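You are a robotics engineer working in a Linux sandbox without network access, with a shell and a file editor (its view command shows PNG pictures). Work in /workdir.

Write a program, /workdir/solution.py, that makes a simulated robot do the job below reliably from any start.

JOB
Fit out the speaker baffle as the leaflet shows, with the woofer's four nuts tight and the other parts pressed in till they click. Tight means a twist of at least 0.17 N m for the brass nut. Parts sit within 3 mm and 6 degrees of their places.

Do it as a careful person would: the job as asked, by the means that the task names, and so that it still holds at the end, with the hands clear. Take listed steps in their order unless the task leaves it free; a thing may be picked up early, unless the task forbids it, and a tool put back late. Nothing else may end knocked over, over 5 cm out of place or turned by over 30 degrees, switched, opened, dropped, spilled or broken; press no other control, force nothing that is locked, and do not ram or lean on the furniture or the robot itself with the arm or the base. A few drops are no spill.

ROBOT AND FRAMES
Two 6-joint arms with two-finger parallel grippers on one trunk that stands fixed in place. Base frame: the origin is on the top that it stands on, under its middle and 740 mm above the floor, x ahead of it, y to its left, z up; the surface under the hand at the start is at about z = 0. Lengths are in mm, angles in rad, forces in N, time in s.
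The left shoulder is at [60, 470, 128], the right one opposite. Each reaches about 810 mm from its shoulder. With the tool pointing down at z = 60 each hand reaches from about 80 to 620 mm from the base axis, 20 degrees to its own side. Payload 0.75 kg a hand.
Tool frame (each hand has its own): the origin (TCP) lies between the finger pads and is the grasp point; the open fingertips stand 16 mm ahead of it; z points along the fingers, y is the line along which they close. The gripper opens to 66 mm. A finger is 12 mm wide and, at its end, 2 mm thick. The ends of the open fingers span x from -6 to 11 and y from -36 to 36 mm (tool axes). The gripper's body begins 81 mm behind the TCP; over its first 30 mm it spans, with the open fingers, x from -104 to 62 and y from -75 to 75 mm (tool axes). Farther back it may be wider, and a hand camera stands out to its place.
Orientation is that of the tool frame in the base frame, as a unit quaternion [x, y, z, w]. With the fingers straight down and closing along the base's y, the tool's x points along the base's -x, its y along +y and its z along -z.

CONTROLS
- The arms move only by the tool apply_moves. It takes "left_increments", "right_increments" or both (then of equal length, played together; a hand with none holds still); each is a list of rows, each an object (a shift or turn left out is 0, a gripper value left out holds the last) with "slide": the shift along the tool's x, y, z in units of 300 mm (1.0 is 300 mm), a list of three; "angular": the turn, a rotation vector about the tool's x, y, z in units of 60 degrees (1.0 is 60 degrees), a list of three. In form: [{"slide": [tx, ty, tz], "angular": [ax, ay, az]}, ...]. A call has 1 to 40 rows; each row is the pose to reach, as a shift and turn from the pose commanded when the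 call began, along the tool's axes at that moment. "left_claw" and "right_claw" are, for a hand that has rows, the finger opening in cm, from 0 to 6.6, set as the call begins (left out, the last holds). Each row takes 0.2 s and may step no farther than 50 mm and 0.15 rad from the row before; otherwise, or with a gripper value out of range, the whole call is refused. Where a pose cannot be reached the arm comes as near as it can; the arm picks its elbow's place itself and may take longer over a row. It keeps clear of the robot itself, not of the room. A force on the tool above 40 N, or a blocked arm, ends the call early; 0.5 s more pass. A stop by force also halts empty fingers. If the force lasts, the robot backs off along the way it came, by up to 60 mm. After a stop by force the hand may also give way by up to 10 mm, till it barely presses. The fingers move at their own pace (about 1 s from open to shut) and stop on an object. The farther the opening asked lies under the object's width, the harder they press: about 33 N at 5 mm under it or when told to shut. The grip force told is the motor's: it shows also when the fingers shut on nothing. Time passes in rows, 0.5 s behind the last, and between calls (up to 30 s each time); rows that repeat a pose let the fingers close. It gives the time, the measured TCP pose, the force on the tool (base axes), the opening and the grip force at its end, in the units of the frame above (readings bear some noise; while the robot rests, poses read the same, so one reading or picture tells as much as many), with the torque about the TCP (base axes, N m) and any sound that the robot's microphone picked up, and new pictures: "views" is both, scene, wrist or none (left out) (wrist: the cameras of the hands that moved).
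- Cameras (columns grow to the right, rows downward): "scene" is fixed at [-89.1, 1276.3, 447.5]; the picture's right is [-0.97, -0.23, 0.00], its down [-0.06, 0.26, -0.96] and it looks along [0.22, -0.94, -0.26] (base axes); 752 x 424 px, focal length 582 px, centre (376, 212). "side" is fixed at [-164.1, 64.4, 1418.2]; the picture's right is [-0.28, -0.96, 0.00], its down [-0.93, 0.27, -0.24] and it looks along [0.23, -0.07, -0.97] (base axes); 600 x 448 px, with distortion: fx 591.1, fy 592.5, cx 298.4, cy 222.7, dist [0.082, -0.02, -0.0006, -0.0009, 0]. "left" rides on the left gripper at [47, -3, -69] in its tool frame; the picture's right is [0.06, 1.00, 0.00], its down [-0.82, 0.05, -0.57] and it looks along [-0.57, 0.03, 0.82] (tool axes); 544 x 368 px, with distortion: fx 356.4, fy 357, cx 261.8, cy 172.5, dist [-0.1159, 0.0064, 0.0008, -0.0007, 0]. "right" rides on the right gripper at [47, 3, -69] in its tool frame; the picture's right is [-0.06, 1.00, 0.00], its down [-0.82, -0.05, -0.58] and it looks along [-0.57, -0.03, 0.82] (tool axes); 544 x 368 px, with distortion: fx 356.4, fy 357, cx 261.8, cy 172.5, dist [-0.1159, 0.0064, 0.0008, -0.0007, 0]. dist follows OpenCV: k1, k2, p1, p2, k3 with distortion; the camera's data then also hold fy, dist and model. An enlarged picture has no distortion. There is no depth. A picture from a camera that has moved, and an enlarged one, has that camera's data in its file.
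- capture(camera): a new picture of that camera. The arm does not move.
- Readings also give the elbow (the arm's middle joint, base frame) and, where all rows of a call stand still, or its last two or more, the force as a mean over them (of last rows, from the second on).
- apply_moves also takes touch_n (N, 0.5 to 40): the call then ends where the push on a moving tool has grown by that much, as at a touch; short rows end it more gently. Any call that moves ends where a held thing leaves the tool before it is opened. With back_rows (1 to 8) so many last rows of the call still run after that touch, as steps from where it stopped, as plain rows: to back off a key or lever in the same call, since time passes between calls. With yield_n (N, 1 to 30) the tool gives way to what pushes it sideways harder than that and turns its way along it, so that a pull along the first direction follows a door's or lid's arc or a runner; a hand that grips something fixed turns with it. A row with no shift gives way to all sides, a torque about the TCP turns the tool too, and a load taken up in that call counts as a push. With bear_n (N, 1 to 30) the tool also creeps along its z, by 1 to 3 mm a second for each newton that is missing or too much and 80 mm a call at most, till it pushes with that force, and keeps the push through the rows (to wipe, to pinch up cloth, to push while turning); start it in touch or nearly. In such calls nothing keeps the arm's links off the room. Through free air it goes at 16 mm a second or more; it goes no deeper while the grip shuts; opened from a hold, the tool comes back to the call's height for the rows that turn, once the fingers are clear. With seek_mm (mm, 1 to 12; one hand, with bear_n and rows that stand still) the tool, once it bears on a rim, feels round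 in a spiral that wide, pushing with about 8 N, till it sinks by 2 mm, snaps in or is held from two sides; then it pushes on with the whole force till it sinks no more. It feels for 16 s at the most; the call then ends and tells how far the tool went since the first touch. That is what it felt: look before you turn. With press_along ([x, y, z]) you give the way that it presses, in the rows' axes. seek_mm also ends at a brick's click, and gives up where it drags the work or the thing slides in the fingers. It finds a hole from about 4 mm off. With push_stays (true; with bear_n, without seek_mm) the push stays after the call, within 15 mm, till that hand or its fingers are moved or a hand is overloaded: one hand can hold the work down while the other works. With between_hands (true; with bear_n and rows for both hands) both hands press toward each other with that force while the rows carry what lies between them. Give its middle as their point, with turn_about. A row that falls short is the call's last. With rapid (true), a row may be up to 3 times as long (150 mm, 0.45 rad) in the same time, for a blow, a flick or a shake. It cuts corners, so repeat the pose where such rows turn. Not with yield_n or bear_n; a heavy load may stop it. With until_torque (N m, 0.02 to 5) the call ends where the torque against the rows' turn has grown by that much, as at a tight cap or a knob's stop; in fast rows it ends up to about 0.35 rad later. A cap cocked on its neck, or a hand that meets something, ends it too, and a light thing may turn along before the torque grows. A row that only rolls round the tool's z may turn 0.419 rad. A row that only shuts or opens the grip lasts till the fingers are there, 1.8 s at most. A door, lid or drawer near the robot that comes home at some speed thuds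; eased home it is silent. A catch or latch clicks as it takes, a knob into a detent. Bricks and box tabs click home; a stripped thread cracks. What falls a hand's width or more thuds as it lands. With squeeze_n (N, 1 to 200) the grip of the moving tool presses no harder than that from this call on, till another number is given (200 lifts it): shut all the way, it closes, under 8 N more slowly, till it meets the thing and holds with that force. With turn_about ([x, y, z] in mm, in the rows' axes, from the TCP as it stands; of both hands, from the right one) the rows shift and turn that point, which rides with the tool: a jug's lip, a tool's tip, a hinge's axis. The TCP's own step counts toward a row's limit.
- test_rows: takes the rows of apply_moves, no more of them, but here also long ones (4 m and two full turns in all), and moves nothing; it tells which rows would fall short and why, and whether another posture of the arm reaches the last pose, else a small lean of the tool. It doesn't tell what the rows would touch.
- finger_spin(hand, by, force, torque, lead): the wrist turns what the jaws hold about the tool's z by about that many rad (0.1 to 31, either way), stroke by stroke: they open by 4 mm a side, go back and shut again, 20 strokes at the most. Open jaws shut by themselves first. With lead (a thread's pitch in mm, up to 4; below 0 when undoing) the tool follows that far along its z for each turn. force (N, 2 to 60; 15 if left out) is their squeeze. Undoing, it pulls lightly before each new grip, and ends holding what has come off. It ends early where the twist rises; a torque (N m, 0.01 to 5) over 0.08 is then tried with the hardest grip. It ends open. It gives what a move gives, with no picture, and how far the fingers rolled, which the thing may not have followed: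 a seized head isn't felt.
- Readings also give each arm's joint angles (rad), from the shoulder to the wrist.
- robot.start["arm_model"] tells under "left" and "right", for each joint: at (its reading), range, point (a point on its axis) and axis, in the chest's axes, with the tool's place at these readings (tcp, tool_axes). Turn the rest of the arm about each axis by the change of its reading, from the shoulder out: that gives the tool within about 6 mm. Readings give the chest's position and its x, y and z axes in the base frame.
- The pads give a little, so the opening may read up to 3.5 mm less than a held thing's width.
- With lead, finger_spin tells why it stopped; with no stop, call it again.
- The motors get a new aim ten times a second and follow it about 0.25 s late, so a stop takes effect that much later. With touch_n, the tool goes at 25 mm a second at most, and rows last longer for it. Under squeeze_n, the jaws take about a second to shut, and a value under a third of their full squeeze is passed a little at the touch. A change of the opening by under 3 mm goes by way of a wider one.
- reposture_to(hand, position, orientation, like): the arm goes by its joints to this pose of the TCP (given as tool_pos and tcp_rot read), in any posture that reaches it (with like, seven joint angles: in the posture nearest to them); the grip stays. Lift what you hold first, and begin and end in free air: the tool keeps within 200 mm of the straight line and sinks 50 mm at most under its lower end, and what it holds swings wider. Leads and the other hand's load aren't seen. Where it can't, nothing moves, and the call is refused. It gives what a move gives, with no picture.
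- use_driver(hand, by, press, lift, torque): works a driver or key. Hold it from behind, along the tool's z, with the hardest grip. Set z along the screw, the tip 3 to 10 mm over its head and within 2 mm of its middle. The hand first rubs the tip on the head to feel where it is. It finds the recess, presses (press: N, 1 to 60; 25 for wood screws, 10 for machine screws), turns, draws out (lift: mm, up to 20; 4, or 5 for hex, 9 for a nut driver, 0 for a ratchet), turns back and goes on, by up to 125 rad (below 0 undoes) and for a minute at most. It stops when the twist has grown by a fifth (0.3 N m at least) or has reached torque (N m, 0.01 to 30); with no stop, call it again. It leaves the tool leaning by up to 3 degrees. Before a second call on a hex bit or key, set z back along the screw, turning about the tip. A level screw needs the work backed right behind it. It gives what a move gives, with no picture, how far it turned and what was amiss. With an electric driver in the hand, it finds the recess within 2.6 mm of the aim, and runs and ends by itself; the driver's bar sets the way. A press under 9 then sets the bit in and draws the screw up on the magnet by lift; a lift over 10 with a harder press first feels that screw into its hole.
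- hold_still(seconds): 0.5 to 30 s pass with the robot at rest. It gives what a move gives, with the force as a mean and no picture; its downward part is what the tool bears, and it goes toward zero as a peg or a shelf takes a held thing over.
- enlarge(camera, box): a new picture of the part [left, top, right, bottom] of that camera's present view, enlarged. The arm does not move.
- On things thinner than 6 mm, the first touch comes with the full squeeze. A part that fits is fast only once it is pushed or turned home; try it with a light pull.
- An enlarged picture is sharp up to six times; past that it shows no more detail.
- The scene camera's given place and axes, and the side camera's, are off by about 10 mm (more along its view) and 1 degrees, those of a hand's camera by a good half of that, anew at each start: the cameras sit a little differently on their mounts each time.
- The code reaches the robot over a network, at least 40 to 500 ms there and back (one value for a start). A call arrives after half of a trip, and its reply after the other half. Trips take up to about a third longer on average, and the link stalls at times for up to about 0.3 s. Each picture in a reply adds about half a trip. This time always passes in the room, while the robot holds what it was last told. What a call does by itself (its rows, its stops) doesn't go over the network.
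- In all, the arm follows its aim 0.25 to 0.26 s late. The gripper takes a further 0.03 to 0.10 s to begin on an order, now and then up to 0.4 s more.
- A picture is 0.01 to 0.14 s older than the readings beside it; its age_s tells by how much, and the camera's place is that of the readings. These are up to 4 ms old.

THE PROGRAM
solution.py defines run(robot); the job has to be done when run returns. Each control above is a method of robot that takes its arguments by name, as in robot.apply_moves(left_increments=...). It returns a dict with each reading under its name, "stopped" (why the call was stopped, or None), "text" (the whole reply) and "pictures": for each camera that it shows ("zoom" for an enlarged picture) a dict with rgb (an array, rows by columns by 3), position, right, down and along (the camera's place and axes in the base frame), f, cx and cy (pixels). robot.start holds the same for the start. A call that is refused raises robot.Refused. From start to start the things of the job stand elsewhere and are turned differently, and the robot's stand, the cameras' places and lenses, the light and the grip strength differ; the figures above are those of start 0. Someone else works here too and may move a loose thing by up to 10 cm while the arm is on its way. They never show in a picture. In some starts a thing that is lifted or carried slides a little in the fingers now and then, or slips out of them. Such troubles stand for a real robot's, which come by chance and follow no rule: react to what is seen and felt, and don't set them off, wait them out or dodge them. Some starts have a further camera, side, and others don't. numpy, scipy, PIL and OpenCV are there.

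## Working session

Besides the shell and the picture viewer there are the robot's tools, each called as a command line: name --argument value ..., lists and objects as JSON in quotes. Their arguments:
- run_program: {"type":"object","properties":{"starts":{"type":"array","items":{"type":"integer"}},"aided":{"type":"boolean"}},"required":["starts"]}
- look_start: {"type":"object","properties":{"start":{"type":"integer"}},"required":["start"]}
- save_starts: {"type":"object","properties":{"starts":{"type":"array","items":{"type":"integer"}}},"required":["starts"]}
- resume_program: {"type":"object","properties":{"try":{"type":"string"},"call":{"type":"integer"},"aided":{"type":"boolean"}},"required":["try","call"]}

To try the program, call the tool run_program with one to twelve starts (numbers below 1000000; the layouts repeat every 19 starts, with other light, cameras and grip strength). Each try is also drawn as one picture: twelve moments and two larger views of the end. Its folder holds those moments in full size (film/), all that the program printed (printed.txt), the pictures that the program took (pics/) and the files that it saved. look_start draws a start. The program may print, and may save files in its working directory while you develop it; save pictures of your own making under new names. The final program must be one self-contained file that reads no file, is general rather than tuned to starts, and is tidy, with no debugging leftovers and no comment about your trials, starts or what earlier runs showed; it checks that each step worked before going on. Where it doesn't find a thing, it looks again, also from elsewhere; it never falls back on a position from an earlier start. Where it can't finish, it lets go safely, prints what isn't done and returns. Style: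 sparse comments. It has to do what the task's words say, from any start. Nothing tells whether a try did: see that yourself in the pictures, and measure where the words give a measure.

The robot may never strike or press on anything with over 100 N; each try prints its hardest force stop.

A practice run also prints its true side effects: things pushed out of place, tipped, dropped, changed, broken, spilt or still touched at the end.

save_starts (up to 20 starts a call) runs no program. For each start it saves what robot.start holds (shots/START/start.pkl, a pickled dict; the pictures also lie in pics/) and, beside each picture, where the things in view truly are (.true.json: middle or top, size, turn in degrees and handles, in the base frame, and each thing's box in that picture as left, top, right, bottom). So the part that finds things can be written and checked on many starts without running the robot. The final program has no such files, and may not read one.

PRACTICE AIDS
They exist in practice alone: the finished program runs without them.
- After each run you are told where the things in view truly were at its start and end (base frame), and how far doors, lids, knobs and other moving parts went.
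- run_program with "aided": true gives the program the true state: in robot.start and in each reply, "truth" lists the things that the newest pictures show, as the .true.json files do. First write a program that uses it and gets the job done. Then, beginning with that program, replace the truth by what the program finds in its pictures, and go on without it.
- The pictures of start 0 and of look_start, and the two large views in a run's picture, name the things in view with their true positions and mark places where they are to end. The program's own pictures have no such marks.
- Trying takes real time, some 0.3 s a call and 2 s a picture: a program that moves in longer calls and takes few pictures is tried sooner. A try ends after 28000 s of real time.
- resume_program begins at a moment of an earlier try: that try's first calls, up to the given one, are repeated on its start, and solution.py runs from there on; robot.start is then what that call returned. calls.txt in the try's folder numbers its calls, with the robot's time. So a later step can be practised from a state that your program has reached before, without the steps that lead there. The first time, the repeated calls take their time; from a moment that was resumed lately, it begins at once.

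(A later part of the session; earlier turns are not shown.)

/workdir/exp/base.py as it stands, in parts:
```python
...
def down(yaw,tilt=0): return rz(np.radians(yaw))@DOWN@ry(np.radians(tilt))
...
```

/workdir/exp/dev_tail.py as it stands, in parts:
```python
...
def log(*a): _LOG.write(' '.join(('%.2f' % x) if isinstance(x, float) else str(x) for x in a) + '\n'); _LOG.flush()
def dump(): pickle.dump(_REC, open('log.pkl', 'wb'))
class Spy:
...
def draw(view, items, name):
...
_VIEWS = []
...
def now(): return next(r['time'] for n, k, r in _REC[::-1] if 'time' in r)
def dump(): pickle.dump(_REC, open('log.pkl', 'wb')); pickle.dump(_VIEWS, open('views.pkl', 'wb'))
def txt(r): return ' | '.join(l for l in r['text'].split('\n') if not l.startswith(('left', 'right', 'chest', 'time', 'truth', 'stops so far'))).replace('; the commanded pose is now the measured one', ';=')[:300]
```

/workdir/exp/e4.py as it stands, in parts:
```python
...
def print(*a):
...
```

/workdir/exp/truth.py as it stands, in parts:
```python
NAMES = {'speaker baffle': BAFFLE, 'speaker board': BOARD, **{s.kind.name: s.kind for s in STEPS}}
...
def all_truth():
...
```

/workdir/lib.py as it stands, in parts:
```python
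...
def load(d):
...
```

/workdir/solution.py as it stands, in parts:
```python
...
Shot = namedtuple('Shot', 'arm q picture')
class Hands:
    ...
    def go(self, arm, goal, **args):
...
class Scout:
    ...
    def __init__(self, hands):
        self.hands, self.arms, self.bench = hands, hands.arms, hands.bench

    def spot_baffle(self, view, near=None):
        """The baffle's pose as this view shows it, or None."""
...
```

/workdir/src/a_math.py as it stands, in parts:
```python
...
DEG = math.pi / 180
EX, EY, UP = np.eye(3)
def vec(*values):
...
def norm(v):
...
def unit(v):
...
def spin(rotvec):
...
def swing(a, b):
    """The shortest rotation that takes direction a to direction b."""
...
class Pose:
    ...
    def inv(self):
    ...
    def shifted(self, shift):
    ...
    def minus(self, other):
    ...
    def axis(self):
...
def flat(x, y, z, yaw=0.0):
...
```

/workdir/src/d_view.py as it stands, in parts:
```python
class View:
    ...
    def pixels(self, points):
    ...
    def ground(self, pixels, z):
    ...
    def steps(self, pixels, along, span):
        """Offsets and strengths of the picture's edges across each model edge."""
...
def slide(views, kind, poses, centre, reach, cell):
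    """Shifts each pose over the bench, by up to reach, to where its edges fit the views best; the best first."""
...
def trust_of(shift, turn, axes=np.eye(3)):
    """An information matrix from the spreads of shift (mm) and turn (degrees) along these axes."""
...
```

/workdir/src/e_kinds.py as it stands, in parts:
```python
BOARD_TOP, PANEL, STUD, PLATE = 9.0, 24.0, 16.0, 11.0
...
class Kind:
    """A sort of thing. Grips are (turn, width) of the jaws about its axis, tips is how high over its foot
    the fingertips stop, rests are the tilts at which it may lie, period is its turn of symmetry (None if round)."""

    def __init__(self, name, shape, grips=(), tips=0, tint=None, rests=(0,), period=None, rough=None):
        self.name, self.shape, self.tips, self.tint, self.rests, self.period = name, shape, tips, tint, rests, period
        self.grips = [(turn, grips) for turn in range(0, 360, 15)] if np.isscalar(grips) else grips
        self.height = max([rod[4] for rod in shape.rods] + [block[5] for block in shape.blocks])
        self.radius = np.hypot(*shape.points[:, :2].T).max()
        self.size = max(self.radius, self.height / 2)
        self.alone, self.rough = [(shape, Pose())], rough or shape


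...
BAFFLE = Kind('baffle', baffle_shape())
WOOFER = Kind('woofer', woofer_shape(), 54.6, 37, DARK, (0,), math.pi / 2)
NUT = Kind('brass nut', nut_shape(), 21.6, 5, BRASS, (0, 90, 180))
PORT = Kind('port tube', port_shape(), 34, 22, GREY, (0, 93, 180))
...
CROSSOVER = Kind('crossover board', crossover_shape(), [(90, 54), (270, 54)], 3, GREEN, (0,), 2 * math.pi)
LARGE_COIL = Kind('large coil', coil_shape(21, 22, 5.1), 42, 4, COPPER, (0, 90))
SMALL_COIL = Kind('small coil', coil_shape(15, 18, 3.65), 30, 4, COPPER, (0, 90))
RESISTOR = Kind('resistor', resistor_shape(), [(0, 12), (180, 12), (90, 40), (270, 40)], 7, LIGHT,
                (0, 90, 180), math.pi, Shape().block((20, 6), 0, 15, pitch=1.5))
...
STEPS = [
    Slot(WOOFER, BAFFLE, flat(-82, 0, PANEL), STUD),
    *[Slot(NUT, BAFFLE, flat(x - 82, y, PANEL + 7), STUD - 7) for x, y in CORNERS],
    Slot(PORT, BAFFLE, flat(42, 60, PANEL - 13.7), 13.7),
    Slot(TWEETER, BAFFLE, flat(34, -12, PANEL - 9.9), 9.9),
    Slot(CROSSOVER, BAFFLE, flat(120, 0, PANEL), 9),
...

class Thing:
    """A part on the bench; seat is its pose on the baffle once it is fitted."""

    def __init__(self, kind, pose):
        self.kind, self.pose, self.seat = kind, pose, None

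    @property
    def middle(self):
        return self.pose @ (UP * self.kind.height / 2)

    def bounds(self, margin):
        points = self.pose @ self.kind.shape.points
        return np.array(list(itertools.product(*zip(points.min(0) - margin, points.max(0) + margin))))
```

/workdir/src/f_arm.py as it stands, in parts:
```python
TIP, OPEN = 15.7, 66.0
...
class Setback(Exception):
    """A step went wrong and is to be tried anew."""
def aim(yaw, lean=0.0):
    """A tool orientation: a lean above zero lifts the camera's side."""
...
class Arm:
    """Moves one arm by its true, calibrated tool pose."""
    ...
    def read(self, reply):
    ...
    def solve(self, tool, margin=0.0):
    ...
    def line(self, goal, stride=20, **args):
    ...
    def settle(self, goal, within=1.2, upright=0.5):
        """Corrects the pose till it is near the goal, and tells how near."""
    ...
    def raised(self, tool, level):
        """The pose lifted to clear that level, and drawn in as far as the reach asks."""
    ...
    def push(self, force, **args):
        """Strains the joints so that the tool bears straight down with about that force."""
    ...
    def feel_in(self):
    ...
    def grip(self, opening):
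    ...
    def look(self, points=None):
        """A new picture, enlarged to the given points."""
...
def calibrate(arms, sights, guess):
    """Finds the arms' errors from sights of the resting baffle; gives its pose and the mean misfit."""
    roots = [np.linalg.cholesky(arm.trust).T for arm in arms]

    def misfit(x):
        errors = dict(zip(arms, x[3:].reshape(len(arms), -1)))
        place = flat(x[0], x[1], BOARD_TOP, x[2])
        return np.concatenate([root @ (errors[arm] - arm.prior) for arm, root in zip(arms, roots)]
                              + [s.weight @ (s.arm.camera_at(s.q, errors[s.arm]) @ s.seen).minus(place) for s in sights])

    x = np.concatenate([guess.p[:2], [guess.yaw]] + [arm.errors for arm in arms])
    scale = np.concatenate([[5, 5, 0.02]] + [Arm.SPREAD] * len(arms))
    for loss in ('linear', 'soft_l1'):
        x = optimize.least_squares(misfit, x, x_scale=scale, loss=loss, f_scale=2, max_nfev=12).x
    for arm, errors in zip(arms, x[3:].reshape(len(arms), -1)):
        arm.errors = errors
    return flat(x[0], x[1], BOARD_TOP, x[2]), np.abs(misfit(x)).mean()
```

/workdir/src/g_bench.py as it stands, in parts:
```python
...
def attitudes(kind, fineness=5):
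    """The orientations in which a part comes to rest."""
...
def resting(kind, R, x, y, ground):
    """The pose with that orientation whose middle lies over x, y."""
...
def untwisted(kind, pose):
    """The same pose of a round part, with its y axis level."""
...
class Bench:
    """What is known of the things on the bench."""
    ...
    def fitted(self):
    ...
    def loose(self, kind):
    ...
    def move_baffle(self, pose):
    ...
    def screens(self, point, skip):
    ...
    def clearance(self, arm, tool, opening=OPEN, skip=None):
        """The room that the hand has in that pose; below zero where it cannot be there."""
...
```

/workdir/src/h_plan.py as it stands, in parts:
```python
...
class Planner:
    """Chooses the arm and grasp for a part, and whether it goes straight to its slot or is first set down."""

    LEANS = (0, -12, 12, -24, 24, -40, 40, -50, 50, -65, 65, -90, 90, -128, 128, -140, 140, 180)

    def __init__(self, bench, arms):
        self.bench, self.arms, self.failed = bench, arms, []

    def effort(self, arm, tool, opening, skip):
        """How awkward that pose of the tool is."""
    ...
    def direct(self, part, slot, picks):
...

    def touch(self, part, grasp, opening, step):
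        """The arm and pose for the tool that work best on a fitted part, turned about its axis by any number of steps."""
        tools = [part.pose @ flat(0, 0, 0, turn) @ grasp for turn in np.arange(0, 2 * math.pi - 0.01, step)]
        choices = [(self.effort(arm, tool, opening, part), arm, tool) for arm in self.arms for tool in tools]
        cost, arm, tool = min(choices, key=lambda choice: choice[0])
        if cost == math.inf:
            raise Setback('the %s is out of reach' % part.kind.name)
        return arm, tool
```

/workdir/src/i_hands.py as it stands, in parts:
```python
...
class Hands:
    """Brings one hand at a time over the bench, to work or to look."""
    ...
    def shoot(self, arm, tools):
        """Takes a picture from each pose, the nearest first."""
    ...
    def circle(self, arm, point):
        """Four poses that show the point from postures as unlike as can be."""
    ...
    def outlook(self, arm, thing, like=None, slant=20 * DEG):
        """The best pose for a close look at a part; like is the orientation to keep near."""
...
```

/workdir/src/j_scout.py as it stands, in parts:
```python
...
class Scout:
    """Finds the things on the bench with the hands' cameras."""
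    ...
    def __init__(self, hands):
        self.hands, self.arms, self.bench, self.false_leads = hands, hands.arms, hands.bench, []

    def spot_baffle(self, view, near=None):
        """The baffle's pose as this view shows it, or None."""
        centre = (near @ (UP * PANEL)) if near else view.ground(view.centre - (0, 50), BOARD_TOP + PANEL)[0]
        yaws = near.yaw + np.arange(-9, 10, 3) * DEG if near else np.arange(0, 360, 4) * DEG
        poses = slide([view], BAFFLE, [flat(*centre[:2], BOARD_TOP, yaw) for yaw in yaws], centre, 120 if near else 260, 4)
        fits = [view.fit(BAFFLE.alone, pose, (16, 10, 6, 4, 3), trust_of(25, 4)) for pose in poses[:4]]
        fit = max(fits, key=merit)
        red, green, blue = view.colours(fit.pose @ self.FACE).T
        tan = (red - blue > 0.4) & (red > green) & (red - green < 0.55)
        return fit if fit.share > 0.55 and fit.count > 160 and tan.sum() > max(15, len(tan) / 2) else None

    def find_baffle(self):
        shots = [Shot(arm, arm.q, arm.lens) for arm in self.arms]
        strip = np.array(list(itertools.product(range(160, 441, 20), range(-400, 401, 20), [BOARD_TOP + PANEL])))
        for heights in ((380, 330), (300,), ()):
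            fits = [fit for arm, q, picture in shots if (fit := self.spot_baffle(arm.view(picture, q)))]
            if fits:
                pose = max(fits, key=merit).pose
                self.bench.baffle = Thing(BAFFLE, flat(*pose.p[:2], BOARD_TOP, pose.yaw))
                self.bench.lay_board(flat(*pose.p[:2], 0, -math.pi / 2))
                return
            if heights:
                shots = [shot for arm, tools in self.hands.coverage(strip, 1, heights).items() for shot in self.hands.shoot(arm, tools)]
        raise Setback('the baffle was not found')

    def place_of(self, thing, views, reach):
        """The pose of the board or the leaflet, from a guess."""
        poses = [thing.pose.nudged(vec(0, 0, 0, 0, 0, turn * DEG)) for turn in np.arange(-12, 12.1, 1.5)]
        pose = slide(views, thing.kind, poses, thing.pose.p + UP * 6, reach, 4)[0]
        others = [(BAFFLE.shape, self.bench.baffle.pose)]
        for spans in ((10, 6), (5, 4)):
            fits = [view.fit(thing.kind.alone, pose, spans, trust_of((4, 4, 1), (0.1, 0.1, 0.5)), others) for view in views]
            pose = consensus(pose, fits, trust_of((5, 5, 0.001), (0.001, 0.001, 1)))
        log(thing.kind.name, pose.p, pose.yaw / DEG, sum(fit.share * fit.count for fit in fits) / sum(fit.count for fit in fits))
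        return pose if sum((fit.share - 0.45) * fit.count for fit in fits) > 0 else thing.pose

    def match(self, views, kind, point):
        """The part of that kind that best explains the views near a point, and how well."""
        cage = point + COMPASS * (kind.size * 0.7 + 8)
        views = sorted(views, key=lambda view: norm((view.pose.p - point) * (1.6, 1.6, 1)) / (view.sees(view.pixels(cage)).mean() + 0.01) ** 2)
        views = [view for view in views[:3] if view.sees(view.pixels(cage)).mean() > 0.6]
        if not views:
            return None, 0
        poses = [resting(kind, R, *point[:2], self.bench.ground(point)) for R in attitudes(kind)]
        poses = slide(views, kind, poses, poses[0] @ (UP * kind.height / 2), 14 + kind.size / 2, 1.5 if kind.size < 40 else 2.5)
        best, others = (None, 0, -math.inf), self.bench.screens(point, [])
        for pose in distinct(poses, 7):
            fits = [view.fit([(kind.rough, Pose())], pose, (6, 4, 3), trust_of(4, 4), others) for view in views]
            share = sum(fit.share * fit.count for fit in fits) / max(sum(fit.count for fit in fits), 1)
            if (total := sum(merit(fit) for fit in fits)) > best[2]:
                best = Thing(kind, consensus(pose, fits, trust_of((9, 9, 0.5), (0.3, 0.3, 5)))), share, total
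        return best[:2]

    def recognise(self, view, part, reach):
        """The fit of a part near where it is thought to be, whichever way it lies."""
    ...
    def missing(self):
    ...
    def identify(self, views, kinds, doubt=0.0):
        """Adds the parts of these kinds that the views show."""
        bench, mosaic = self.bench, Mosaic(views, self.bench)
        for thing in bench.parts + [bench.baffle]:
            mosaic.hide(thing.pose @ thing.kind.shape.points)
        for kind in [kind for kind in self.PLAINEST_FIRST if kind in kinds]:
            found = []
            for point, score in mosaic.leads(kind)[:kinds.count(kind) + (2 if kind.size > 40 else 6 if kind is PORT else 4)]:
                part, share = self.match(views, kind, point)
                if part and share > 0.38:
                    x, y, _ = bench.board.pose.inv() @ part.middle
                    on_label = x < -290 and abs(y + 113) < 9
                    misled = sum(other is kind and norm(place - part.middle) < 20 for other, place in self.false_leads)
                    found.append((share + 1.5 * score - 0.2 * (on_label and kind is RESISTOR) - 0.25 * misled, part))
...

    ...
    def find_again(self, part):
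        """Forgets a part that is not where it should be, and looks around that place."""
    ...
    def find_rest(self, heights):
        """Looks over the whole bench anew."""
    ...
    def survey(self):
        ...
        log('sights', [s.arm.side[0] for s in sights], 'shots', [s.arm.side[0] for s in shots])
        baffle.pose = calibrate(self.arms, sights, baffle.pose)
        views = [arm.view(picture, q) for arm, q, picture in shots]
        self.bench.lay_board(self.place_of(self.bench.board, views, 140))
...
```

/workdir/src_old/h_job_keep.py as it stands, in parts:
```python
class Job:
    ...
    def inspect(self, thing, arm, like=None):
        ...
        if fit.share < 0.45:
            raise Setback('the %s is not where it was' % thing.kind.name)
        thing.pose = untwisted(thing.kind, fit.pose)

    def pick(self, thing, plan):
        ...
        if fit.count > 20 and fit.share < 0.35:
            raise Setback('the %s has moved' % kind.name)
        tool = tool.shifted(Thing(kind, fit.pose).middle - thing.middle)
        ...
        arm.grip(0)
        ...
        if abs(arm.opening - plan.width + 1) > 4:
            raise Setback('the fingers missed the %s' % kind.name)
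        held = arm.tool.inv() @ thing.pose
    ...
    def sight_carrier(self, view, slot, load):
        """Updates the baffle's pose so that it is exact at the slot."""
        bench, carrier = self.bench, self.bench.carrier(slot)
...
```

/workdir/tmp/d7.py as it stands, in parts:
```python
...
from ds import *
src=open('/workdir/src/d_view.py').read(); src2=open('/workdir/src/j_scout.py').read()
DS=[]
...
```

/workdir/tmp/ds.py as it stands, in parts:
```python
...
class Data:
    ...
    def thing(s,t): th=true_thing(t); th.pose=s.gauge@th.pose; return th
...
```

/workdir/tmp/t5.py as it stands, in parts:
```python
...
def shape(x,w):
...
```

```bash
cd /workdir && cat > tmp/h1.py <<'E'
import sys,pickle
for d in sys.argv[1:]:
    L=pickle.load(open(d+'/log.pkl','rb')); print(d)
    for i,(n,k,r) in enumerate(L):
        if r.get('heard'):
            s='left' if 'left_increments' in k else 'right'
            print(i,r['time'],n,{a:b for a,b in k.items() if 'incre' not in a},len(k.get(s+'_increments',[])),r['heard'],r[s+'_contact_force'],r[s+'_tool_pos'],r[s+'_grip_width'])
E
python3 tmp/h1.py runs/009_start10 runs/009_start15 runs/009_start12; cut -c1-200 runs/009_start15/out.txt | grep -v "^ truth\| in hand\|before grasp\| carrier\| recognise"
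```

```text
runs/009_start10
75 137.8 apply_moves {} 4 snap [0.0, -0.1, 12.6] [305.0, -252.6, 55.6] 36.6
100 186.0 apply_moves {} 3 snap [1.3, 2.5, 14.4] [316.9, -338.9, 53.1] 53.6
123 235.8 apply_moves {} 5 snap, pop [-0.3, -0.6, 15.5] [379.0, -338.6, 64.9] 41.4
127 248.1 apply_moves {'bear_n': 30, 'press_along': [-0.005383290516615911, 0.004163416487097319, 0.9999768428050566]} 12 snap [-5.5, -1.7, 30.9] [380.0, -338.9, 61.0] 41.4
190 354.8 apply_moves {} 3 snap [-2.7, -3.1, 8.4] [269.9, -338.1, 70.3] 14.7
214 398.0 apply_moves {} 4 snap [-0.8, -0.4, 8.1] [297.7, -338.3, 73.9] 20.4
runs/009_start15
65 123.5 apply_moves {} 5 snap [-2.5, 0.3, 13.7] [374.2, -257.6, 54.9] 33.0
91 175.3 apply_moves {'bear_n': 6, 'press_along': [-0.15621963553664944, -0.06289832250453022, 0.9857176200610966]} 12 snap [0.8, 1.4, 5.8] [304.9, -248.3, 54.6] 37.4
117 220.0 apply_moves {} 4 snap [-9.2, -3.3, 20.7] [316.9, -335.3, 51.9] 53.6
142 269.6 apply_moves {} 7 snap [-1.0, -0.9, 8.8] [380.7, -331.8, 64.0] 40.4
144 275.8 apply_moves {'bear_n': 12, 'press_along': [0.11582527125917566, 0.030701699271477652, 0.9927950000879243]} 12 pop [-1.5, -0.9, 13.8] [381.0, -331.7, 63.8] 40.4
146 280.3 apply_moves {'bear_n': 30, 'press_along': [0.11914610583259483, 0.035840618818985925, 0.9922296384948398]} 12 snap, pop [-1.6, -1.0, 4.7] [380.8, -331.8, 62.8] 40.4
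167 314.5 apply_moves {} 4 snap [-2.7, -0.9, 14.8] [335.5, -335.0, 64.5] 28.3
168 317.6 apply_moves {'bear_n': 6, 'press_along': [0.14948898017620643, -0.002664253055412542, 0.9887598022581291]} 12 pop [3.5, 0.6, -3.6] [335.2, -335.2, 64.6] 28.5
169 320.8 apply_moves {'bear_n': 12, 'press_along': [0.1465678784071743, -0.003183741972577372, 0.98919549170337]} 12 snap [-4.7, -3.4, 20.8] [336.0, -334.9, 62.8] 28.5
171 325.2 apply_moves {'bear_n': 30, 'press_along': [0.15943353135288826, -0.0023946178000838502, 0.9872057611693416]} 12 pop [-3.5, -1.0, 9.6] [336.1, -334.9, 62.9] 28.5
203 389.1 apply_moves {} 4 snap [-2.2, 0.3, 12.9] [298.6, -334.0, 71.4] 20.5
runs/009_start12
baffle 9 [-2.7 -2.4  0.   0.   0.  -0.5] 88.80
left [-0.   0.1  0.7] [ 0.1 -0.2 -0.8 -1.7  0.1  0.   0.1  0. ] [-7.  -2.   6.9] [ 0.1 -0.4 -0.5]
right [ 0.  -0.1  1. ] [-0.3 -0.1 -0.1 -0.8  1.   4.2  0.1  0.1] [ 1.   1.7 -3.2] [-0.2  0.9  0.6]
port tube right final 1.39 lean 0.00 to [42.  60.  10.3] tilt 0.00 t 100.50
 gripped 33.00 of 34 [ 1.  -0.5  2.2]
 hover [-0.5 -0.7 16.9] [-3.8 -1.6  0. ]
 lowered [0.5 0.3 7.5] [1.1 1.1 2.4]
   pushed [0.1 0.6 0.2] [-2.5  0.3 13.7]
   press 6 t 126.60 [0.1 0.6 0.3] F [-1.6  0.3  7.5] Mz 0.04 w 33.00 20.10 q5 -1.05 
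   press 12 t 129.70 [ 0.2  0.7 -0.2] F [-2.7  0.  16.2] Mz 0.02 w 33.00 19.60 q5 -1.05 
   press 20 t 132.80 [ 0.5  1.2 -2.3] F [-3.7 -1.7 20.4] Mz 0.02 w 33.00 20.20 q5 -1.05 
   press 30 t 135.90 [ 0.8  1.5 -2.7] F [-7.6 -4.8 36.4] Mz 0.05 w 33.00 20.80 q5 -1.05 
 verify [ 0.3 -0.2 -0.4] 0.06 0.75 truth ([375.0, -262.0, 52.0], 0, 133.0) ([315.0, -220.0, 29.0], -90.0)
tweeter right final 4.32 lean 12.00 to [ 34.  -12.   14.1] tilt 0.00 t 145.70
 gripped 37.30 of 36.60 [-0.7 -0.3  0.7]
 hover [-0.3  0.4 14.4] [ 2.   1.2 -0.6]
 lowered [-0.   0.6  5.9] [-1.2 -1.2  5.7]
   pushed [0.3 0.  0.1] [-1.  -0.5  4.9]
   press 6 t 175.30 [ 0.4  0.4 -1. ] F [0.8 1.4 5.8] Mz 0.01 w 37.40 20.10 q5 0.07 heard: snap
   press 12 t 178.40 [ 0.3  0.4 -1.1] F [-1.   2.1 15.8] Mz 0.01 w 37.40 20.70 q5 0.07 
   press 20 t 181.50 [ 0.8  0.7 -2.2] F [-2.2 -2.8 20.9] Mz 0.13 w 37.20 19.60 q5 0.06 
   press 30 t 184.60 [ 1.2  0.9 -3.6] F [-5.  -4.3 34. ] Mz 0.08 w 37.20 19.50 q5 0.06 
 verify [-0.1  0.2 -0.4] 0.93 0.77 truth ([304.0, -254.0, 39.0], 0, -134.0) ([316.0, -220.0, 29.0], -90.0)
crossover board right final 2.40 lean 0.00 to [120.   0.  24.] tilt 0.00 t 191.80
 gripped 53.60 of 54 [ 0.4 -0.2 -0.7]
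 hover [ 0.3  0.  11.6] [1.1 0.6 1.4]
 lowered [-1.3  0.2  7.8] [-7.4 -4.1 23.5]
 wiggled [-1.8 -0.1  3.9] [-7.  -2.8 -2.8]
   pushed [-2.3 -0.2  1.8] [-9.2 -3.3 20.7]
   press 6 t 223.10 [-2.4 -0.2  2.2] F [-2.8  0.5 -5.3] Mz -0.06 w 53.60 20.20 q5 0.40 
   press 12 t 226.20 [-1.   0.1  0.5] F [-7.7 -3.8 22.3] Mz -0.09 w 53.60 20.00 q5 0.40 
   press 20 t 229.30 [-0.9  0.1  0.6] F [-6.4 -1.9 19.5] Mz -0.02 w 53.60 19.70 q5 0.40 
   press 30 t 231.20 [-0.2 -0.1 -0.7] F [-2.  -1.7  5.1] Mz 0.03 w 53.60 19.40 q5 0.40 stopped in row 6 (right hand): the force on the tool passed its limit at 43 N (the readings are from after the st
 verify [-0.4 -0.7  2.3] 1.25 0.79 truth ([316.0, -339.0, 46.0], 0, -90.0) ([316.0, -220.0, 29.0], -90.0)
large coil right final 2.78 lean 0.00 to [ 0.  63.5 11. ] tilt 0.00 t 242.20
 gripped 40.40 of 42 [-1.4  0.9 -0. ]
 hover [ 0.1 -0.3 18.6] [-0.5  0.  -3.4]
 lowered [ 0.8  0.3 12.2] [-2.4 -0.2 11. ]
   pushed [0.7 0.4 0.4] [-1.  -0.9  8.8]
   press 6 t 272.70 [0.7 0.4 0.4] F [ 0.5 -0.5  8.3] Mz 0.03 w 40.30 19.80 q5 -1.34 
   press 12 t 275.80 [1.  0.6 0.1] F [-1.5 -0.9 13.8] Mz 0.03 w 40.40 19.70 q5 -1.35 heard: pop
   press 20 t 278.90 [ 1.   0.5 -0.8] F [-5.5 -2.4 20.2] Mz -0.04 w 40.40 20.20 q5 -1.35 
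   press 30 t 280.30 [ 0.9  0.6 -0.9] F [-1.6 -1.   4.7] Mz 0.02 w 40.40 20.10 q5 -1.35 heard: snap, pop | stopped in row 4 (right hand): the force on the tool passed its limit at 44 N (the readings a
 verify [0.1 0.3 0.8] 0.88 0.68 truth ([381.0, -338.0, 56.0], 0, 13.0) ([316.0, -219.0, 29.0], -90.0)
small coil right final 2.22 lean 0.00 to [ 0.  17.9 11. ] tilt 0.00 t 291.50
 gripped 28.30 of 30 [ 0.2  0.3 -0.1]
 hover [-0.  -0.7 14.1] [ 4.9  3.5 -0.2]
 lowered [ 0.2 -0.5  5.3] [1.1 1.  3. ]
   pushed [ 0.2  0.  -0.3] [-2.7 -0.9 14.8]
   press 6 t 317.60 [-0.2 -0.2 -0.2] F [ 3.5  0.6 -3.6] Mz -0.06 w 28.50 20.10 q5 -0.17 heard: pop
   press 12 t 320.80 [ 0.7  0.3 -2.1] F [-4.7 -3.4 20.8] Mz -0.04 w 28.50 19.30 q5 -0.18 heard: snap
   press 20 t 323.90 [ 0.9  0.3 -2.1] F [-4.4 -2.2 23.1] Mz -0.05 w 28.50 19.80 q5 -0.18 
   press 30 t 325.20 [ 0.9  0.3 -2. ] F [-3.5 -1.   9.6] Mz -0.03 w 28.50 19.70 q5 -0.18 heard: pop | stopped in row 4 (right hand): the force on the tool passed its limit at 44 N (the readings are fr
 verify [-0.4 -0.1  0.1] 0.08 0.73 truth ([334.0, -338.0, 54.0], 0, -45.0) ([316.0, -220.0, 29.0], -90.0)
resistor right final 2.65 lean 0.00 to [  0.  -75.1  11. ] tilt 0.00 t 335.00
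FAILED resistor Setback('the resistor has moved')
FAILED small capacitor Setback('no grasp for the small capacitor')
large capacitor right final 1.42 lean 0.00 to [  0. -19.  11.] tilt 0.00 t 363.80
 gripped 20.50 of 22 [1.  0.8 0.5]
 hover [-0.5  0.6 10.9] [ 3.6  1.  -0.6]
 lowered [0.8 0.2 3.1] [-0.6  1.2  8.7]
   pushed [ 0.7  0.4 -0.6] [-2.2  0.3 12.9]
   press 6 t 392.10 [ 0.7  0.3 -0.6] F [0.2 1.5 2.2] Mz 0.01 w 20.50 20.20 q5 -0.09 
   press 12 t 395.30 [ 1.2  0.6 -2.4] F [ 0.5  0.2 14.4] Mz -0.01 w 20.50 19.60 q5 -0.09 
   press 20 t 398.40 [ 1.9  1.  -3.7] F [-3.4 -0.7 17.3] Mz 0.00 w 20.90 19.70 q5 -0.09 
   press 30 t 399.70 [ 1.8  0.8 -3.5] F [-2.4 -0.7  6.5] Mz 0.03 w 20.90 19.50 q5 -0.09 stopped in row 4 (right hand): the force on the tool passed its limit at 49 N (the readings are from after the s
 verify [3.4 0.3 2.4] 4.11 0.72 truth ([298.0, -339.0, 62.0], 0, 75.0) ([316.0, -219.0, 29.0], -90.0)
```

```bash
cd /workdir && df -h . | tail -1 && du -sh runs && python3 - <<'E'
import re
p='src/j_scout.py'; s=open(p).read()
s=s.replace("""        self.hands, self.arms, self.bench, self.false_leads = hands, hands.arms, hands.bench, []
""","""        self.hands, self.arms, self.bench = hands, hands.arms, hands.bench
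        self.false_leads, self.dropped = [], False
""")
s=s.replace("""        fits = [view.fit(BAFFLE.alone, pose, (16, 10, 6, 4, 3), trust_of(25, 4)) for pose in poses[:4]]
""","""        fits = [view.fit(self.bench.assembly, pose, (16, 10, 6, 4, 3), trust_of(25, 4)) for pose in poses[:4]]
""")
s=s.replace("tan.sum() > max(15, len(tan) / 2) else None","tan.sum() > max(15, len(tan) / 4) else None")
s=s.replace("""        shots = [Shot(arm, arm.q, arm.lens) for arm in self.arms]
""","""        shots = [Shot(arm, arm.q, arm.picture()) for arm in self.arms]
""")
s=s.replace("""    def place_of(self, thing, views, reach):""",'''    def find_baffle_again(self, arm):
        baffle = self.bench.baffle
        for tool in self.hands.circle(arm, baffle.pose @ (UP * PANEL)):
            for _, q, picture in self.hands.shoot(arm, [tool]):
                view = arm.view(picture, q)
                if fit := self.spot_baffle(view, baffle.pose) or self.spot_baffle(view):
                    x, y, _ = view.ground(view.pixels(fit.pose.p), BOARD_TOP)[0]
                    log(' baffle again', vec(x, y, BOARD_TOP) - baffle.pose.p, fit.share, fit.count, truth(baffle))
                    return self.bench.move_baffle(flat(x, y, BOARD_TOP, fit.pose.yaw))
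        raise Setback('the baffle was not found again')

    def place_of(self, thing, views, reach):''')
s=s.replace("""for R in attitudes(kind)]
        poses = slide(views, kind, poses, poses[0]""","""for R in attitudes(kind) if R[2, 2] > -0.5]
        poses = slide(views, kind, poses, poses[0]""")
s=s.replace("""        for thing in bench.parts + [bench.baffle]:
            mosaic.hide""","""        for thing in bench.parts + ([] if self.dropped else [bench.baffle]):
            mosaic.hide""")
s=s.replace("""        baffle.pose = calibrate(self.arms, sights, baffle.pose)
""","""        if any(sum(sight.arm is arm for sight in sights) < 2 for arm in self.arms):
            raise Setback('the baffle was seen too seldom')
        baffle.pose = calibrate(self.arms, sights, baffle.pose)
""")
open(p,'w').write(s)
p='src/f_arm.py'; s=open(p).read()
s=s.replace('''gives its pose and the mean misfit."""''','''gives its pose."""''')
s=s.replace("""    for arm, errors in zip(arms, x[3:].reshape(len(arms), -1)):
        arm.errors = errors
    return flat(x[0], x[1], BOARD_TOP, x[2]), np.abs(misfit(x)).mean()""","""    log('misfit', np.abs(misfit(x)).mean(), np.abs(misfit(x)).max())
    if np.abs(misfit(x)).mean() > 3:
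        raise Setback('the sights of the baffle disagree')
    for arm, errors in zip(arms, x[3:].reshape(len(arms), -1)):
        arm.errors = errors
    return flat(x[0], x[1], BOARD_TOP, x[2])""")
open(p,'w').write(s)
p='src/h_plan.py'; s=open(p).read()
i=s.index('    def touch(')
s=s[:i]+'''    def touch(self, part, point, opening):
        """The arm and the upright pose that best bring the fingertips to a point of a fitted part."""
        turns = np.arange(0, 2 * math.pi - 0.01, math.pi if part.kind.period else 15 * DEG)
        tools = [part.pose @ Pose(aim(turn), point - aim(turn) @ vec(4, 0, TIP)) for turn in turns]
        choices = [(self.effort(arm, tool, opening, part), arm, tool) for arm in self.arms for tool in tools]
        cost, arm, tool = min(choices, key=lambda choice: choice[0])
        if cost == math.inf:
            raise Setback('the %s is out of reach' % part.kind.name)
        return arm, tool
'''
open(p,'w').write(s)
E
cat > src/k_fit.py <<'E'


class Porter:
    """Picks parts up and sets them down."""

    def __init__(self, scout, planner):
        self.scout, self.planner, self.hands, self.bench = scout, planner, scout.hands, scout.bench
        self.way_back = None

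    def inspect(self, part, arm, like):
        """Finds the part's exact pose from close by, and tells how clearly it shows."""
        for arm in [arm] + [other for other in self.hands.arms if other is not arm]:
            if tool := self.hands.outlook(arm, part, like):
                self.hands.go(arm, tool, claw=OPEN)
                fit = self.scout.recognise(arm.look(part.bounds(20)), part, 20)
                log('  truth', truth(part), now())
                if fit.share > {PORT: 0.42, RESISTOR: 0.55}.get(part.kind, 0.5) and fit.count > 80:
                    part.pose = untwisted(part.kind, fit.pose)
                    return fit.share
                break
        self.scout.find_again(part)
        raise Setback('the %s is not where it was' % part.kind.name)

    def prepare(self, part, slot):
        """A plan for the part, made after a look with the arm that is to take it."""
        picks = self.planner.picks(part)
        plan, seen_by = self.planner.direct(part, slot, picks) or next(iter(picks), None), None
        for _ in range(2):
            arm = plan.arm if plan else min(self.hands.arms, key=lambda arm: norm(arm.linkage.shoulder - part.middle))
            if arm is not seen_by:
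                share = self.inspect(part, arm, (part.pose @ plan.grasp).R if plan else None)
                plan, seen_by = self.planner.plan(part, slot), arm
        log(part.kind.name, plan.arm.side, 'final' if plan.final else 'relay', plan.cost, 'lean', 180 - plan.grasp.tilt / DEG, 'to', plan.goal.p, 'tilt', plan.goal.tilt / DEG, 't', now())
        return plan, share

    def pick(self, part, plan, share):
        arm, kind, tool = plan.arm, part.kind, part.pose @ plan.grasp
        back = -tool.axis * (((tool.p - part.pose @ kind.shape.points) @ tool.axis).max() + TIP + 10)
        self.planner.failed.append(tool)
        self.hands.go(arm, tool.shifted(back), claw=plan.width + 14)
        view = arm.look()
        poses = [part.pose] + slide([view], kind, [part.pose], part.middle, 7, max(0.6, kind.size / 40))
        others = self.bench.screens(part.middle, [part])
        fit = max((view.fit(kind.alone, pose, (10, 7, 5), trust_of((2, 2, 1), (0.3, 0.3, 1.5)), others) for pose in poses), key=merit)
        log(' before grasp', fit.pose.minus(part.pose) * (1, 1, 1, 57, 57, 57), fit.share, fit.count, truth(part))
        draw(view, [(kind.alone, fit.pose, others)], 'pre' + kind.name)
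        if fit.count > 20 and fit.share < max(0.3, 0.55 * share):
            raise Setback('the %s has moved' % kind.name)
        part.pose, tool = fit.pose, fit.pose @ plan.grasp
        arm.settle(tool.shifted(back), 2.5)
        arm.line(tool, 7)
        if arm.settle(tool, 1.5) > 4:
            raise Setback('the hand does not get down to the %s' % kind.name)
        arm.grip(0)
        log(' gripped', arm.opening, 'of', plan.width, tool.minus(arm.tool)[:3], felt(arm))
        if abs(arm.opening - plan.width + 1) > 4:
            arm.grip(plan.width + 4)
            raise Setback('the fingers missed the %s' % kind.name)
        self.planner.failed.pop()
        held = arm.tool.inv() @ part.pose
        closing = held.R @ plan.grasp.R[:, 1] if kind.period else unit(EY - held.axis * held.axis[1])
        R = swing(closing, EY) @ held.R
        arm.load, arm.held = part, Pose(R, held @ (UP * kind.height / 2) * (1, 0, 1) - R[:, 2] * kind.height / 2)
        self.way_back = plan._replace(goal=part.pose)
        arm.line(arm.tool.shifted(UP * 18), 8, rest=0)

    def check_load(self, arm, view):
        """Sees how the part sits in the fingers."""
        kind, tool = arm.load.kind, arm.tool
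        trust, pose = trust_of((2, 0.7, 2), (1, 3, 1), tool.R), tool @ arm.held
        fit = view.fit(kind.alone, pose, (14, 8, 5, 4), trust)
        if fit.share < 0.55:
            for x, z, turn in itertools.product((-5, 0, 5), (-4, 0, 4, 8), (-12, 0, 12)):
                slid = tool @ Pose(spin(EY * turn * DEG), (x, 0, z)) @ arm.held
                fit = max(fit, view.fit(kind.alone, slid, (14, 8, 5, 4), trust), key=lambda fit: fit.share * min(fit.count, 40))
        log(' in hand', (tool.inv() @ fit.pose).minus(arm.held) * (1, 1, 1, 57, 57, 57), (tool.inv() @ fit.pose).p, fit.share, fit.count, arm.opening)
        if fit.share > 0.35:
            arm.held = tool.inv() @ fit.pose
        arm.load.pose = tool @ arm.held

    def release(self, arm, opening):
        arm.push(0)
        arm.grip(opening)
        arm.load = None
        arm.line(arm.tool.shifted(UP * 15 - arm.tool.axis * 35), 12)

    def set_down(self, plan):
        arm, part = plan.arm, plan.arm.load
        points = part.kind.shape.points

        def tool():
            righted = plan.goal @ arm.held.inv()
            return righted if self.bench.clearance(arm, righted, plan.width + 10, part) > 0 else plan.goal @ plan.grasp

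        self.hands.go(arm, tool().shifted(UP * 22))
        self.check_load(arm, arm.look())
        lower = (tool() @ arm.held @ points)[:, 2].min() - (plan.goal @ points)[:, 2].min() + 1.5
        arm.line(tool().shifted(-UP * lower), 5, touching=True)
        part.pose = untwisted(part.kind, arm.tool @ arm.held)
        log(' set down', part.pose.p - plan.goal.p, felt(arm))
        self.release(arm, plan.width + 10)

    def recover(self):
        """Leaves the hands empty and raised."""
        for arm in list(self.hands.out):
            for _ in range(3):
                with contextlib.suppress(Setback):
                    self.put_back(arm)
            arm.load = None
            with contextlib.suppress(Setback):
                arm.push(0)
                arm.grip(arm.opening + 8)
                arm.line(arm.raised(arm.tool, 100), 12)

    def put_back(self, arm):
        if part := arm.load:
            arm.grip(0)
            if arm.opening > 5:
                return self.set_down(self.way_back)
            x, y, _ = below = arm.tool @ arm.held @ (UP * part.kind.height / 2)
            part.pose = resting(part.kind, self.way_back.goal.R, x, y, self.bench.ground(below))
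            arm.load, self.scout.dropped = None, True
            log(' DROPPED', part.kind.name, below)


class Fitter:
    """Puts parts into their slots and makes them fast."""

    # The fingers' opening and the point for pressing a part in with the fingertips, where that is not its top with shut fingers.
    BUTTONS = {PORT: (29.5, (0, 0, 66)), CROSSOVER: (0, (0, 4, PLATE)), LARGE_COIL: (16, (0, 0, 22)), SMALL_COIL: (12, (0, 0, 18))}

    def __init__(self, porter):
        self.porter, self.planner, self.hands, self.bench = porter, porter.planner, porter.hands, porter.bench

    @property
    def clicks(self):
        return sum(arm.clicks for arm in self.hands.arms)

    def sight(self, view, slot):
        """Updates the baffle's pose so that it is exact at the slot."""
        bench, carrier = self.bench, self.bench.carrier(slot)
        on_baffle = carrier.seat or Pose()
        point = carrier.pose @ slot.place.p
        others = bench.screens(point, [bench.baffle] + [part for part in bench.fitted if part.kind is not NUT])
        rough = view.fit(bench.assembly, bench.baffle.pose, (14, 8, 5, 4), trust_of((2.5, 2.5, 1), (0.3, 0.3, 0.7)), others)
        if rough.count > 50 and rough.share < 0.4:
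            log(' CARRIER LOST', rough.share, rough.count)
            draw(view, [(bench.assembly, rough.pose, others)], 'lost' + slot.kind.name)
            raise Setback('the baffle is not where it was')
        bench.move_baffle(rough.pose)
        others = bench.screens(point, [carrier])
        fit = view.fit(carrier.kind.alone, carrier.pose, (4, 3), trust_of((0.7, 0.7, 0.3), (0.1, 0.1, 0.3)), others)
        exact, level = fit.pose @ slot.place.p, flat(0, 0, 0, (fit.pose @ on_baffle.inv()).yaw)
        bench.move_baffle(level.shifted(exact - level @ on_baffle @ slot.place.p))
        log(' carrier', exact - point, 'yaw', level.yaw / DEG, 'z', bench.baffle.pose.p[2], rough.share, rough.count, fit.share, fit.count)
        draw(view, [(carrier.kind.alone, fit.pose, others)] + [(a.load.kind.alone, a.load.pose, ()) for a in self.hands.arms if a.load], 'hover' + slot.kind.name)

    def insert(self, slot, plan):
        """Puts the held part into its slot and lets go of it."""
        arm, part, carrier = plan.arm, plan.arm.load, self.bench.carrier(slot)
        planned = (carrier.pose @ plan.goal @ plan.grasp).R

        def goal(height):
            place = carrier.pose @ plan.goal @ flat(0, 0, height, twist / part.kind.radius)
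            if part.kind.period:
                return place @ arm.held.inv()
            R = swing(planned @ arm.held.axis, UP) @ planned
            return Pose(R, place.p - R @ arm.held.p)

        def offset():
            return (arm.tool @ arm.held).p - (carrier.pose @ plan.goal).p

        for twist, height in ((0, 30), (1.2, 15), (-1.2, 15)):
            self.hands.go(arm, goal(slot.travel + height))
            for lower in (6, 4):
                view = arm.look()
                self.porter.check_load(arm, view)
                self.sight(view, slot)
                if self.bench.clearance(arm, goal(0), plan.width + 4, part) < -0.5:
                    raise Setback('the %s sits askew in the fingers' % part.kind.name)
                arm.line(goal(slot.travel + lower), 8)
            arm.settle(goal(slot.travel + 4), 0.8)
            log(' hover', offset(), goal(0).minus(arm.tool)[3:] * 57, felt(arm))
            if self.sink(arm, slot, goal, offset):
                part.seat = (carrier.seat or Pose()) @ plan.goal
                self.bench.move_baffle(self.bench.baffle.pose)
                with contextlib.suppress(Setback):
                    self.porter.release(arm, plan.width + 10)
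                arm.load = None
                return
            arm.line(arm.tool.shifted(UP * (slot.travel + 6 - offset()[2])), 4)
        self.planner.failed.append(goal(0))
        raise Setback('the %s does not go in' % part.kind.name)

    def sink(self, arm, slot, goal, offset):
        """Lowers the part in short steps, feels for the hole where it stalls, and presses; tells whether it is in."""
        clicks, sought, low = self.clicks, False, min(2.5, slot.travel - 2.5)
        with contextlib.suppress(Setback):
            while self.clicks <= clicks and (height := offset()[2]) > 1:
                arm.line(goal(max(height - 5, -0.5)), 2.5, touching=True)
                log('  lowered', offset(), felt(arm))
                if self.clicks <= clicks and offset()[2] > height - 1.2:
                    if sought or offset()[2] < low:
                        break
                    arm.feel_in()
                    log('  sought', offset(), felt(arm))
                    sought = True
                    self.bench.move_baffle(self.bench.baffle.pose.shifted(offset() * (1, 1, 0)))
        for force in (4,) if slot.kind in UNCLIPPED else (4, 7, 11, 16, 22):
            if self.clicks <= clicks and arm.opening > 5 and (force < 15 or offset()[2] < low):
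                arm.push(force)
                log('  pushed', force, offset(), felt(arm))
        if arm.opening < 5:
            raise Setback('the %s has slipped out' % slot.kind.name)
        return self.clicks > clicks or offset()[2] < min(2.5, slot.travel - 5)

    def review(self, arm, slot, part):
        """Looks at a fitted part; tells how clearly it shows in its place, and how far over that it stands."""
        view = arm.look()
        self.sight(view, slot)
        fit = view.fit(part.kind.alone, part.pose, (10, 7, 4), trust_of((0.5, 0.5, 3), 0.5), self.bench.screens(part.middle, [part]))
        log(' review', part.pose.inv() @ fit.pose.p, fit.share, fit.count, truth(part), truth(self.bench.baffle))
        draw(view, [(part.kind.alone, fit.pose, ())], 'review' + part.kind.name)
        return fit.share, fit.pose.p[2] - part.pose.p[2]

    def press(self, slot, part):
        """Presses on a fitted part with the fingertips till it clicks."""
        opening, point = self.BUTTONS.get(part.kind, (0, UP * part.kind.height))
        arm, tool = self.planner.touch(part, point, opening)
        on_part, clicks = part.pose.inv() @ tool, self.clicks
        self.hands.go(arm, tool.shifted(UP * 30), claw=30)
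        self.review(arm, slot, part)
        tool = part.pose @ on_part
        arm.line(tool.shifted(UP * 5), 8, claw=opening, rest=3)
        arm.settle(tool.shifted(UP * 4), 0.8)
        arm.line(tool.shifted(-UP * 1.5), 2.5, touching=True)
        for force in (5, 9, 14, 20, 25):
            if self.clicks <= clicks:
                arm.push(force)
                log('  fingertips', force, arm.tool.p - tool.p, felt(arm))
        arm.line(arm.tool.shifted(UP * 35), 8)

    def screw(self, slot, nut):
        """Runs a nut down its stud by strokes of the wrist, then tightens it."""
        play = 29
        arm, tool = self.planner.touch(nut, UP * 3.5, play)

        def grasp(off_axis=0.0):
            R = swing(arm.tool.axis, -UP) @ arm.tool.R
            return Pose(R, nut.pose @ (UP * 3.5) - R @ vec(off_axis, 0, TIP))

        rolls = [(self.bench.clearance(arm, tool @ flat(0, 0, 0, roll - arm.solve(tool)[5]), play + 6, nut) > 0, roll)
                 for roll in np.linspace(-2.8, 2.8, 29)]
        free = max(([roll for _, roll in run] for clear, run in itertools.groupby(rolls, lambda r: r[0]) if clear), key=len, default=[0])
        first, last = free[0], free[-1]
        if last - first < 1.5:
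            self.planner.failed.append(tool)
            raise Setback('there is no room to turn the nut')
        self.hands.go(arm, tool.shifted(UP * 30), claw=play)
        self.review(arm, slot, nut)
        arm.line(grasp(), 7)
        log(' screw', arm.side, first, last, now())
        snug, stops, slips = False, 0, 0
        for stroke in range(round(110 / (last - first)) + 12):
            arm.roll(max(first, min(arm.q[5], last - 1.2) - 0.2) if snug else first, 0.41, 2, claw=play)
            if snug:
                height = self.review(arm, slot, nut)[1]
            arm.settle(grasp(2.5 * snug), 1.2 if snug else 1.6, 1)
            start = arm.q[5]
            log('  stroke from', arm.tool.p - grasp().p, 'q5', start, felt(arm))
            if snug:
                stopped = arm.roll(start + 1.1, 0.05, 5, claw=0, until_torque=max(0.2, 0.28 - 0.02 * slips))
            else:
                if stroke % 9 == 0:
                    arm.grip(0)
                    arm.push(3)
                stopped = arm.roll(last, 0.41 if nut.turned < 30 else 0.2, 4, claw=0, until_torque=0.12)
            nut.turned += arm.q[5] - start
            log('  tighten' if snug else '  turn', nut.turned, arm.tool.p - grasp().p, 'q5', arm.q[5], felt(arm))
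            if arm.opening < 8:
                raise Setback('the nut is not between the fingers')
            stops = stops + 1 if 'torque' in stopped else 0
            slips += snug and not stops and nut.turned > 36
            snug = stops > 0
            if stops == 3:
                if nut.turned > 30 or height < -2.5:
                    return self.porter.release(arm, play)
                arm.roll(first, 0.2, 0)
                nut.turned, snug, stops = 0.0, False, 0
        raise Setback('the nut does not come tight')
E
cat > src/l_job.py <<'E'


class Job:
    """Works through the leaflet's steps."""

    def __init__(self, robot):
        arms = [Arm(robot, side) for side in ('left', 'right')]
        self.bench = Bench(arms)
        self.hands = Hands(arms, self.bench)
        self.scout = Scout(self.hands)
        self.porter = Porter(self.scout, Planner(self.bench, arms))
        self.fitter = Fitter(self.porter)
        self.placed, self.done, self.silent = [], 0, []
        self.heights = itertools.cycle([(300, 260), (400, 350), (340,)])

    def persist(self, tries, step, *args):
        for tries_left in range(tries - 1, -1, -1):
            try:
                return step(*args)
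            except Setback as setback:
                log('SETBACK', setback, now(), last_text())
                self.porter.recover()
                if not tries_left:
                    raise

    def place(self, slot):
        """Takes a part to its slot, by way of other places if need be."""
        if not self.bench.loose(slot.kind):
            self.scout.find_rest(next(self.heights))
        target = self.bench.carrier(slot).pose @ slot.place.p
        part = min(self.bench.loose(slot.kind), key=lambda part: norm(part.middle - target), default=None)
        if not part:
            raise Setback('the %s was not found' % slot.kind.name)
        for _ in range(4):
            plan, share = self.porter.prepare(part, slot)
            self.porter.pick(part, plan, share)
            if plan.final:
                return self.fit(slot, part, plan)
            self.porter.set_down(plan)
        raise Setback('the %s cannot be brought to its place' % slot.kind.name)

    def fit(self, slot, part, plan):
        clicks = self.fitter.clicks
        try:
            self.fitter.insert(slot, plan)
            share, height = self.fitter.review(plan.arm, slot, part)
        except Setback as setback:
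            log('SETBACK in fit', setback, now(), last_text())
            self.porter.recover()
            self.scout.find_baffle_again(plan.arm)
            if not part.seat:
                raise
            return part
        if self.fitter.clicks <= clicks and (share < 0.35 or height > 5):
            part.seat = None
            raise Setback('the %s is not in its place' % slot.kind.name)
        return part

    def secure(self):
        """Presses the parts again, the latest first, while a click is missing or undone."""
        clipped = [(slot, part) for slot, part in self.placed[::-1] if slot.kind not in UNCLIPPED]
        for slot, part in clipped[:1] * 2 + [(slot, part) for slot, part in clipped[1:] if slot.carrier is CROSSOVER]:
            if self.fitter.clicks + len(self.silent) < len(clipped):
                with contextlib.suppress(Setback):
                    self.persist(2, self.fitter.press, slot, part)
        if self.fitter.clicks + len(self.silent) < len(clipped):
            self.silent.append(clipped[0][1].kind.name)

    def work(self):
        self.persist(3, self.scout.survey)
        if self.scout.missing():
            self.scout.find_rest(next(self.heights))
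        log('surveyed', now(), 'missing', [kind.name for kind in self.scout.missing()], survey_report(self))
        for slot in STEPS:
            part = self.persist(10, self.place, slot)
            self.placed.append((slot, part))
            if slot.kind is NUT:
                self.persist(4, self.fitter.screw, slot, part)
            self.secure()
            self.done += 1
            log('DONE', slot.kind.name, 'clicks', self.fitter.clicks, now())

    def stand_clear(self):
        for arm in list(self.hands.out):
            with contextlib.suppress(Setback):
                self.persist(2, self.hands.park, arm)


def run(robot):
    job = Job(robot)
    try:
        job.work()
    except Setback as setback:
        print('Stopped, because %s. Not done: %s.' % (setback, ', '.join(slot.kind.name for slot in STEPS[job.done:])))
    job.stand_clear()
    if job.silent:
        print('No click was heard from: %s.' % ', '.join(job.silent))
    elif job.done == len(STEPS):
        print('The baffle is fitted out.')
E
python3 - <<'E'
p='/workdir/src/e_kinds.py'; s=open(p).read()
s=s.replace("""]


class Thing:
    \"\"\"A part on the bench; seat is its pose on the baffle once it is fitted.\"\"\"
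""","""]
UNCLIPPED = (WOOFER, NUT)


class Thing:
    \"\"\"A part on the bench; seat is its pose on the baffle once it is fitted, turned is how far a nut is run down.\"\"\"
""")
s=s.replace("self.kind, self.pose, self.seat = kind, pose, None","self.kind, self.pose, self.seat, self.turned = kind, pose, None, 0.0")
open(p,'w').write(s)
E
cat > exp/dev_run.py <<'E'

_SPY = [None]
def truth(thing):
    c = [t for t in _SPY[0].truth if NAMES.get(t['name']) is thing.kind]
    t = min(c, key=lambda t: norm(thing.middle - t['centre'])) if c else None
    return t and 'T%s tilt %s yaw %s' % ([round(x) for x in t['centre']], t['tilt'], round(t['yaw']))
def last_text(): return txt(next(r for n, k, r in _REC[::-1] if 'time' in r))
def felt(arm):
    r = next(r for n, k, r in _REC[::-1] if 'time' in r)
    return 'F%s Mz %.2f w %.1f/%.0f t %.0f %s' % (np.array(r[arm.side + '_contact_force']), r[arm.side + '_moment'][2], arm.opening, r[arm.side + '_finger_force'], r['time'], txt(r).replace('\n', ' ')[:200])
def survey_report(job):
    T = all_truth(); out = []
    _VIEWS.append({'survey': len(_REC), 'errors': {a.side: a.errors for a in job.hands.arms}, 'baffle': (job.bench.baffle.pose.R, job.bench.baffle.pose.p), 'board': (job.bench.board.pose.R, job.bench.board.pose.p)})
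    for a in job.hands.arms: log(a.side, a.errors[:3], a.errors[3:11] / DEG, a.errors[11:14], a.errors[14:] / DEG)
    for p in job.bench.things:
        e = min([norm((p.middle - t['centre'])[:2]) for t in T if NAMES[t['name']] is p.kind] or [-1])
        if e > 8: out.append((p.kind.name, round(e)))
    return 'off', out
_run = run
def run(robot):
    _SPY[0] = Spy(robot)
    try: _run(_SPY[0]); log('END', now())
    except Exception:
        import traceback; log(traceback.format_exc()); print(traceback.format_exc())
    dump()
E
cat > dev.sh <<'E'
#!/bin/bash
cd /workdir && ./build.sh exp/dev_tail.py exp/truth.py exp/dev_run.py "$@"
E
chmod +x dev.sh && ./dev.sh
```

```text
/dev/vda        252G  2.9G   79G   4% /
890M	runs
1897 solution.py
```

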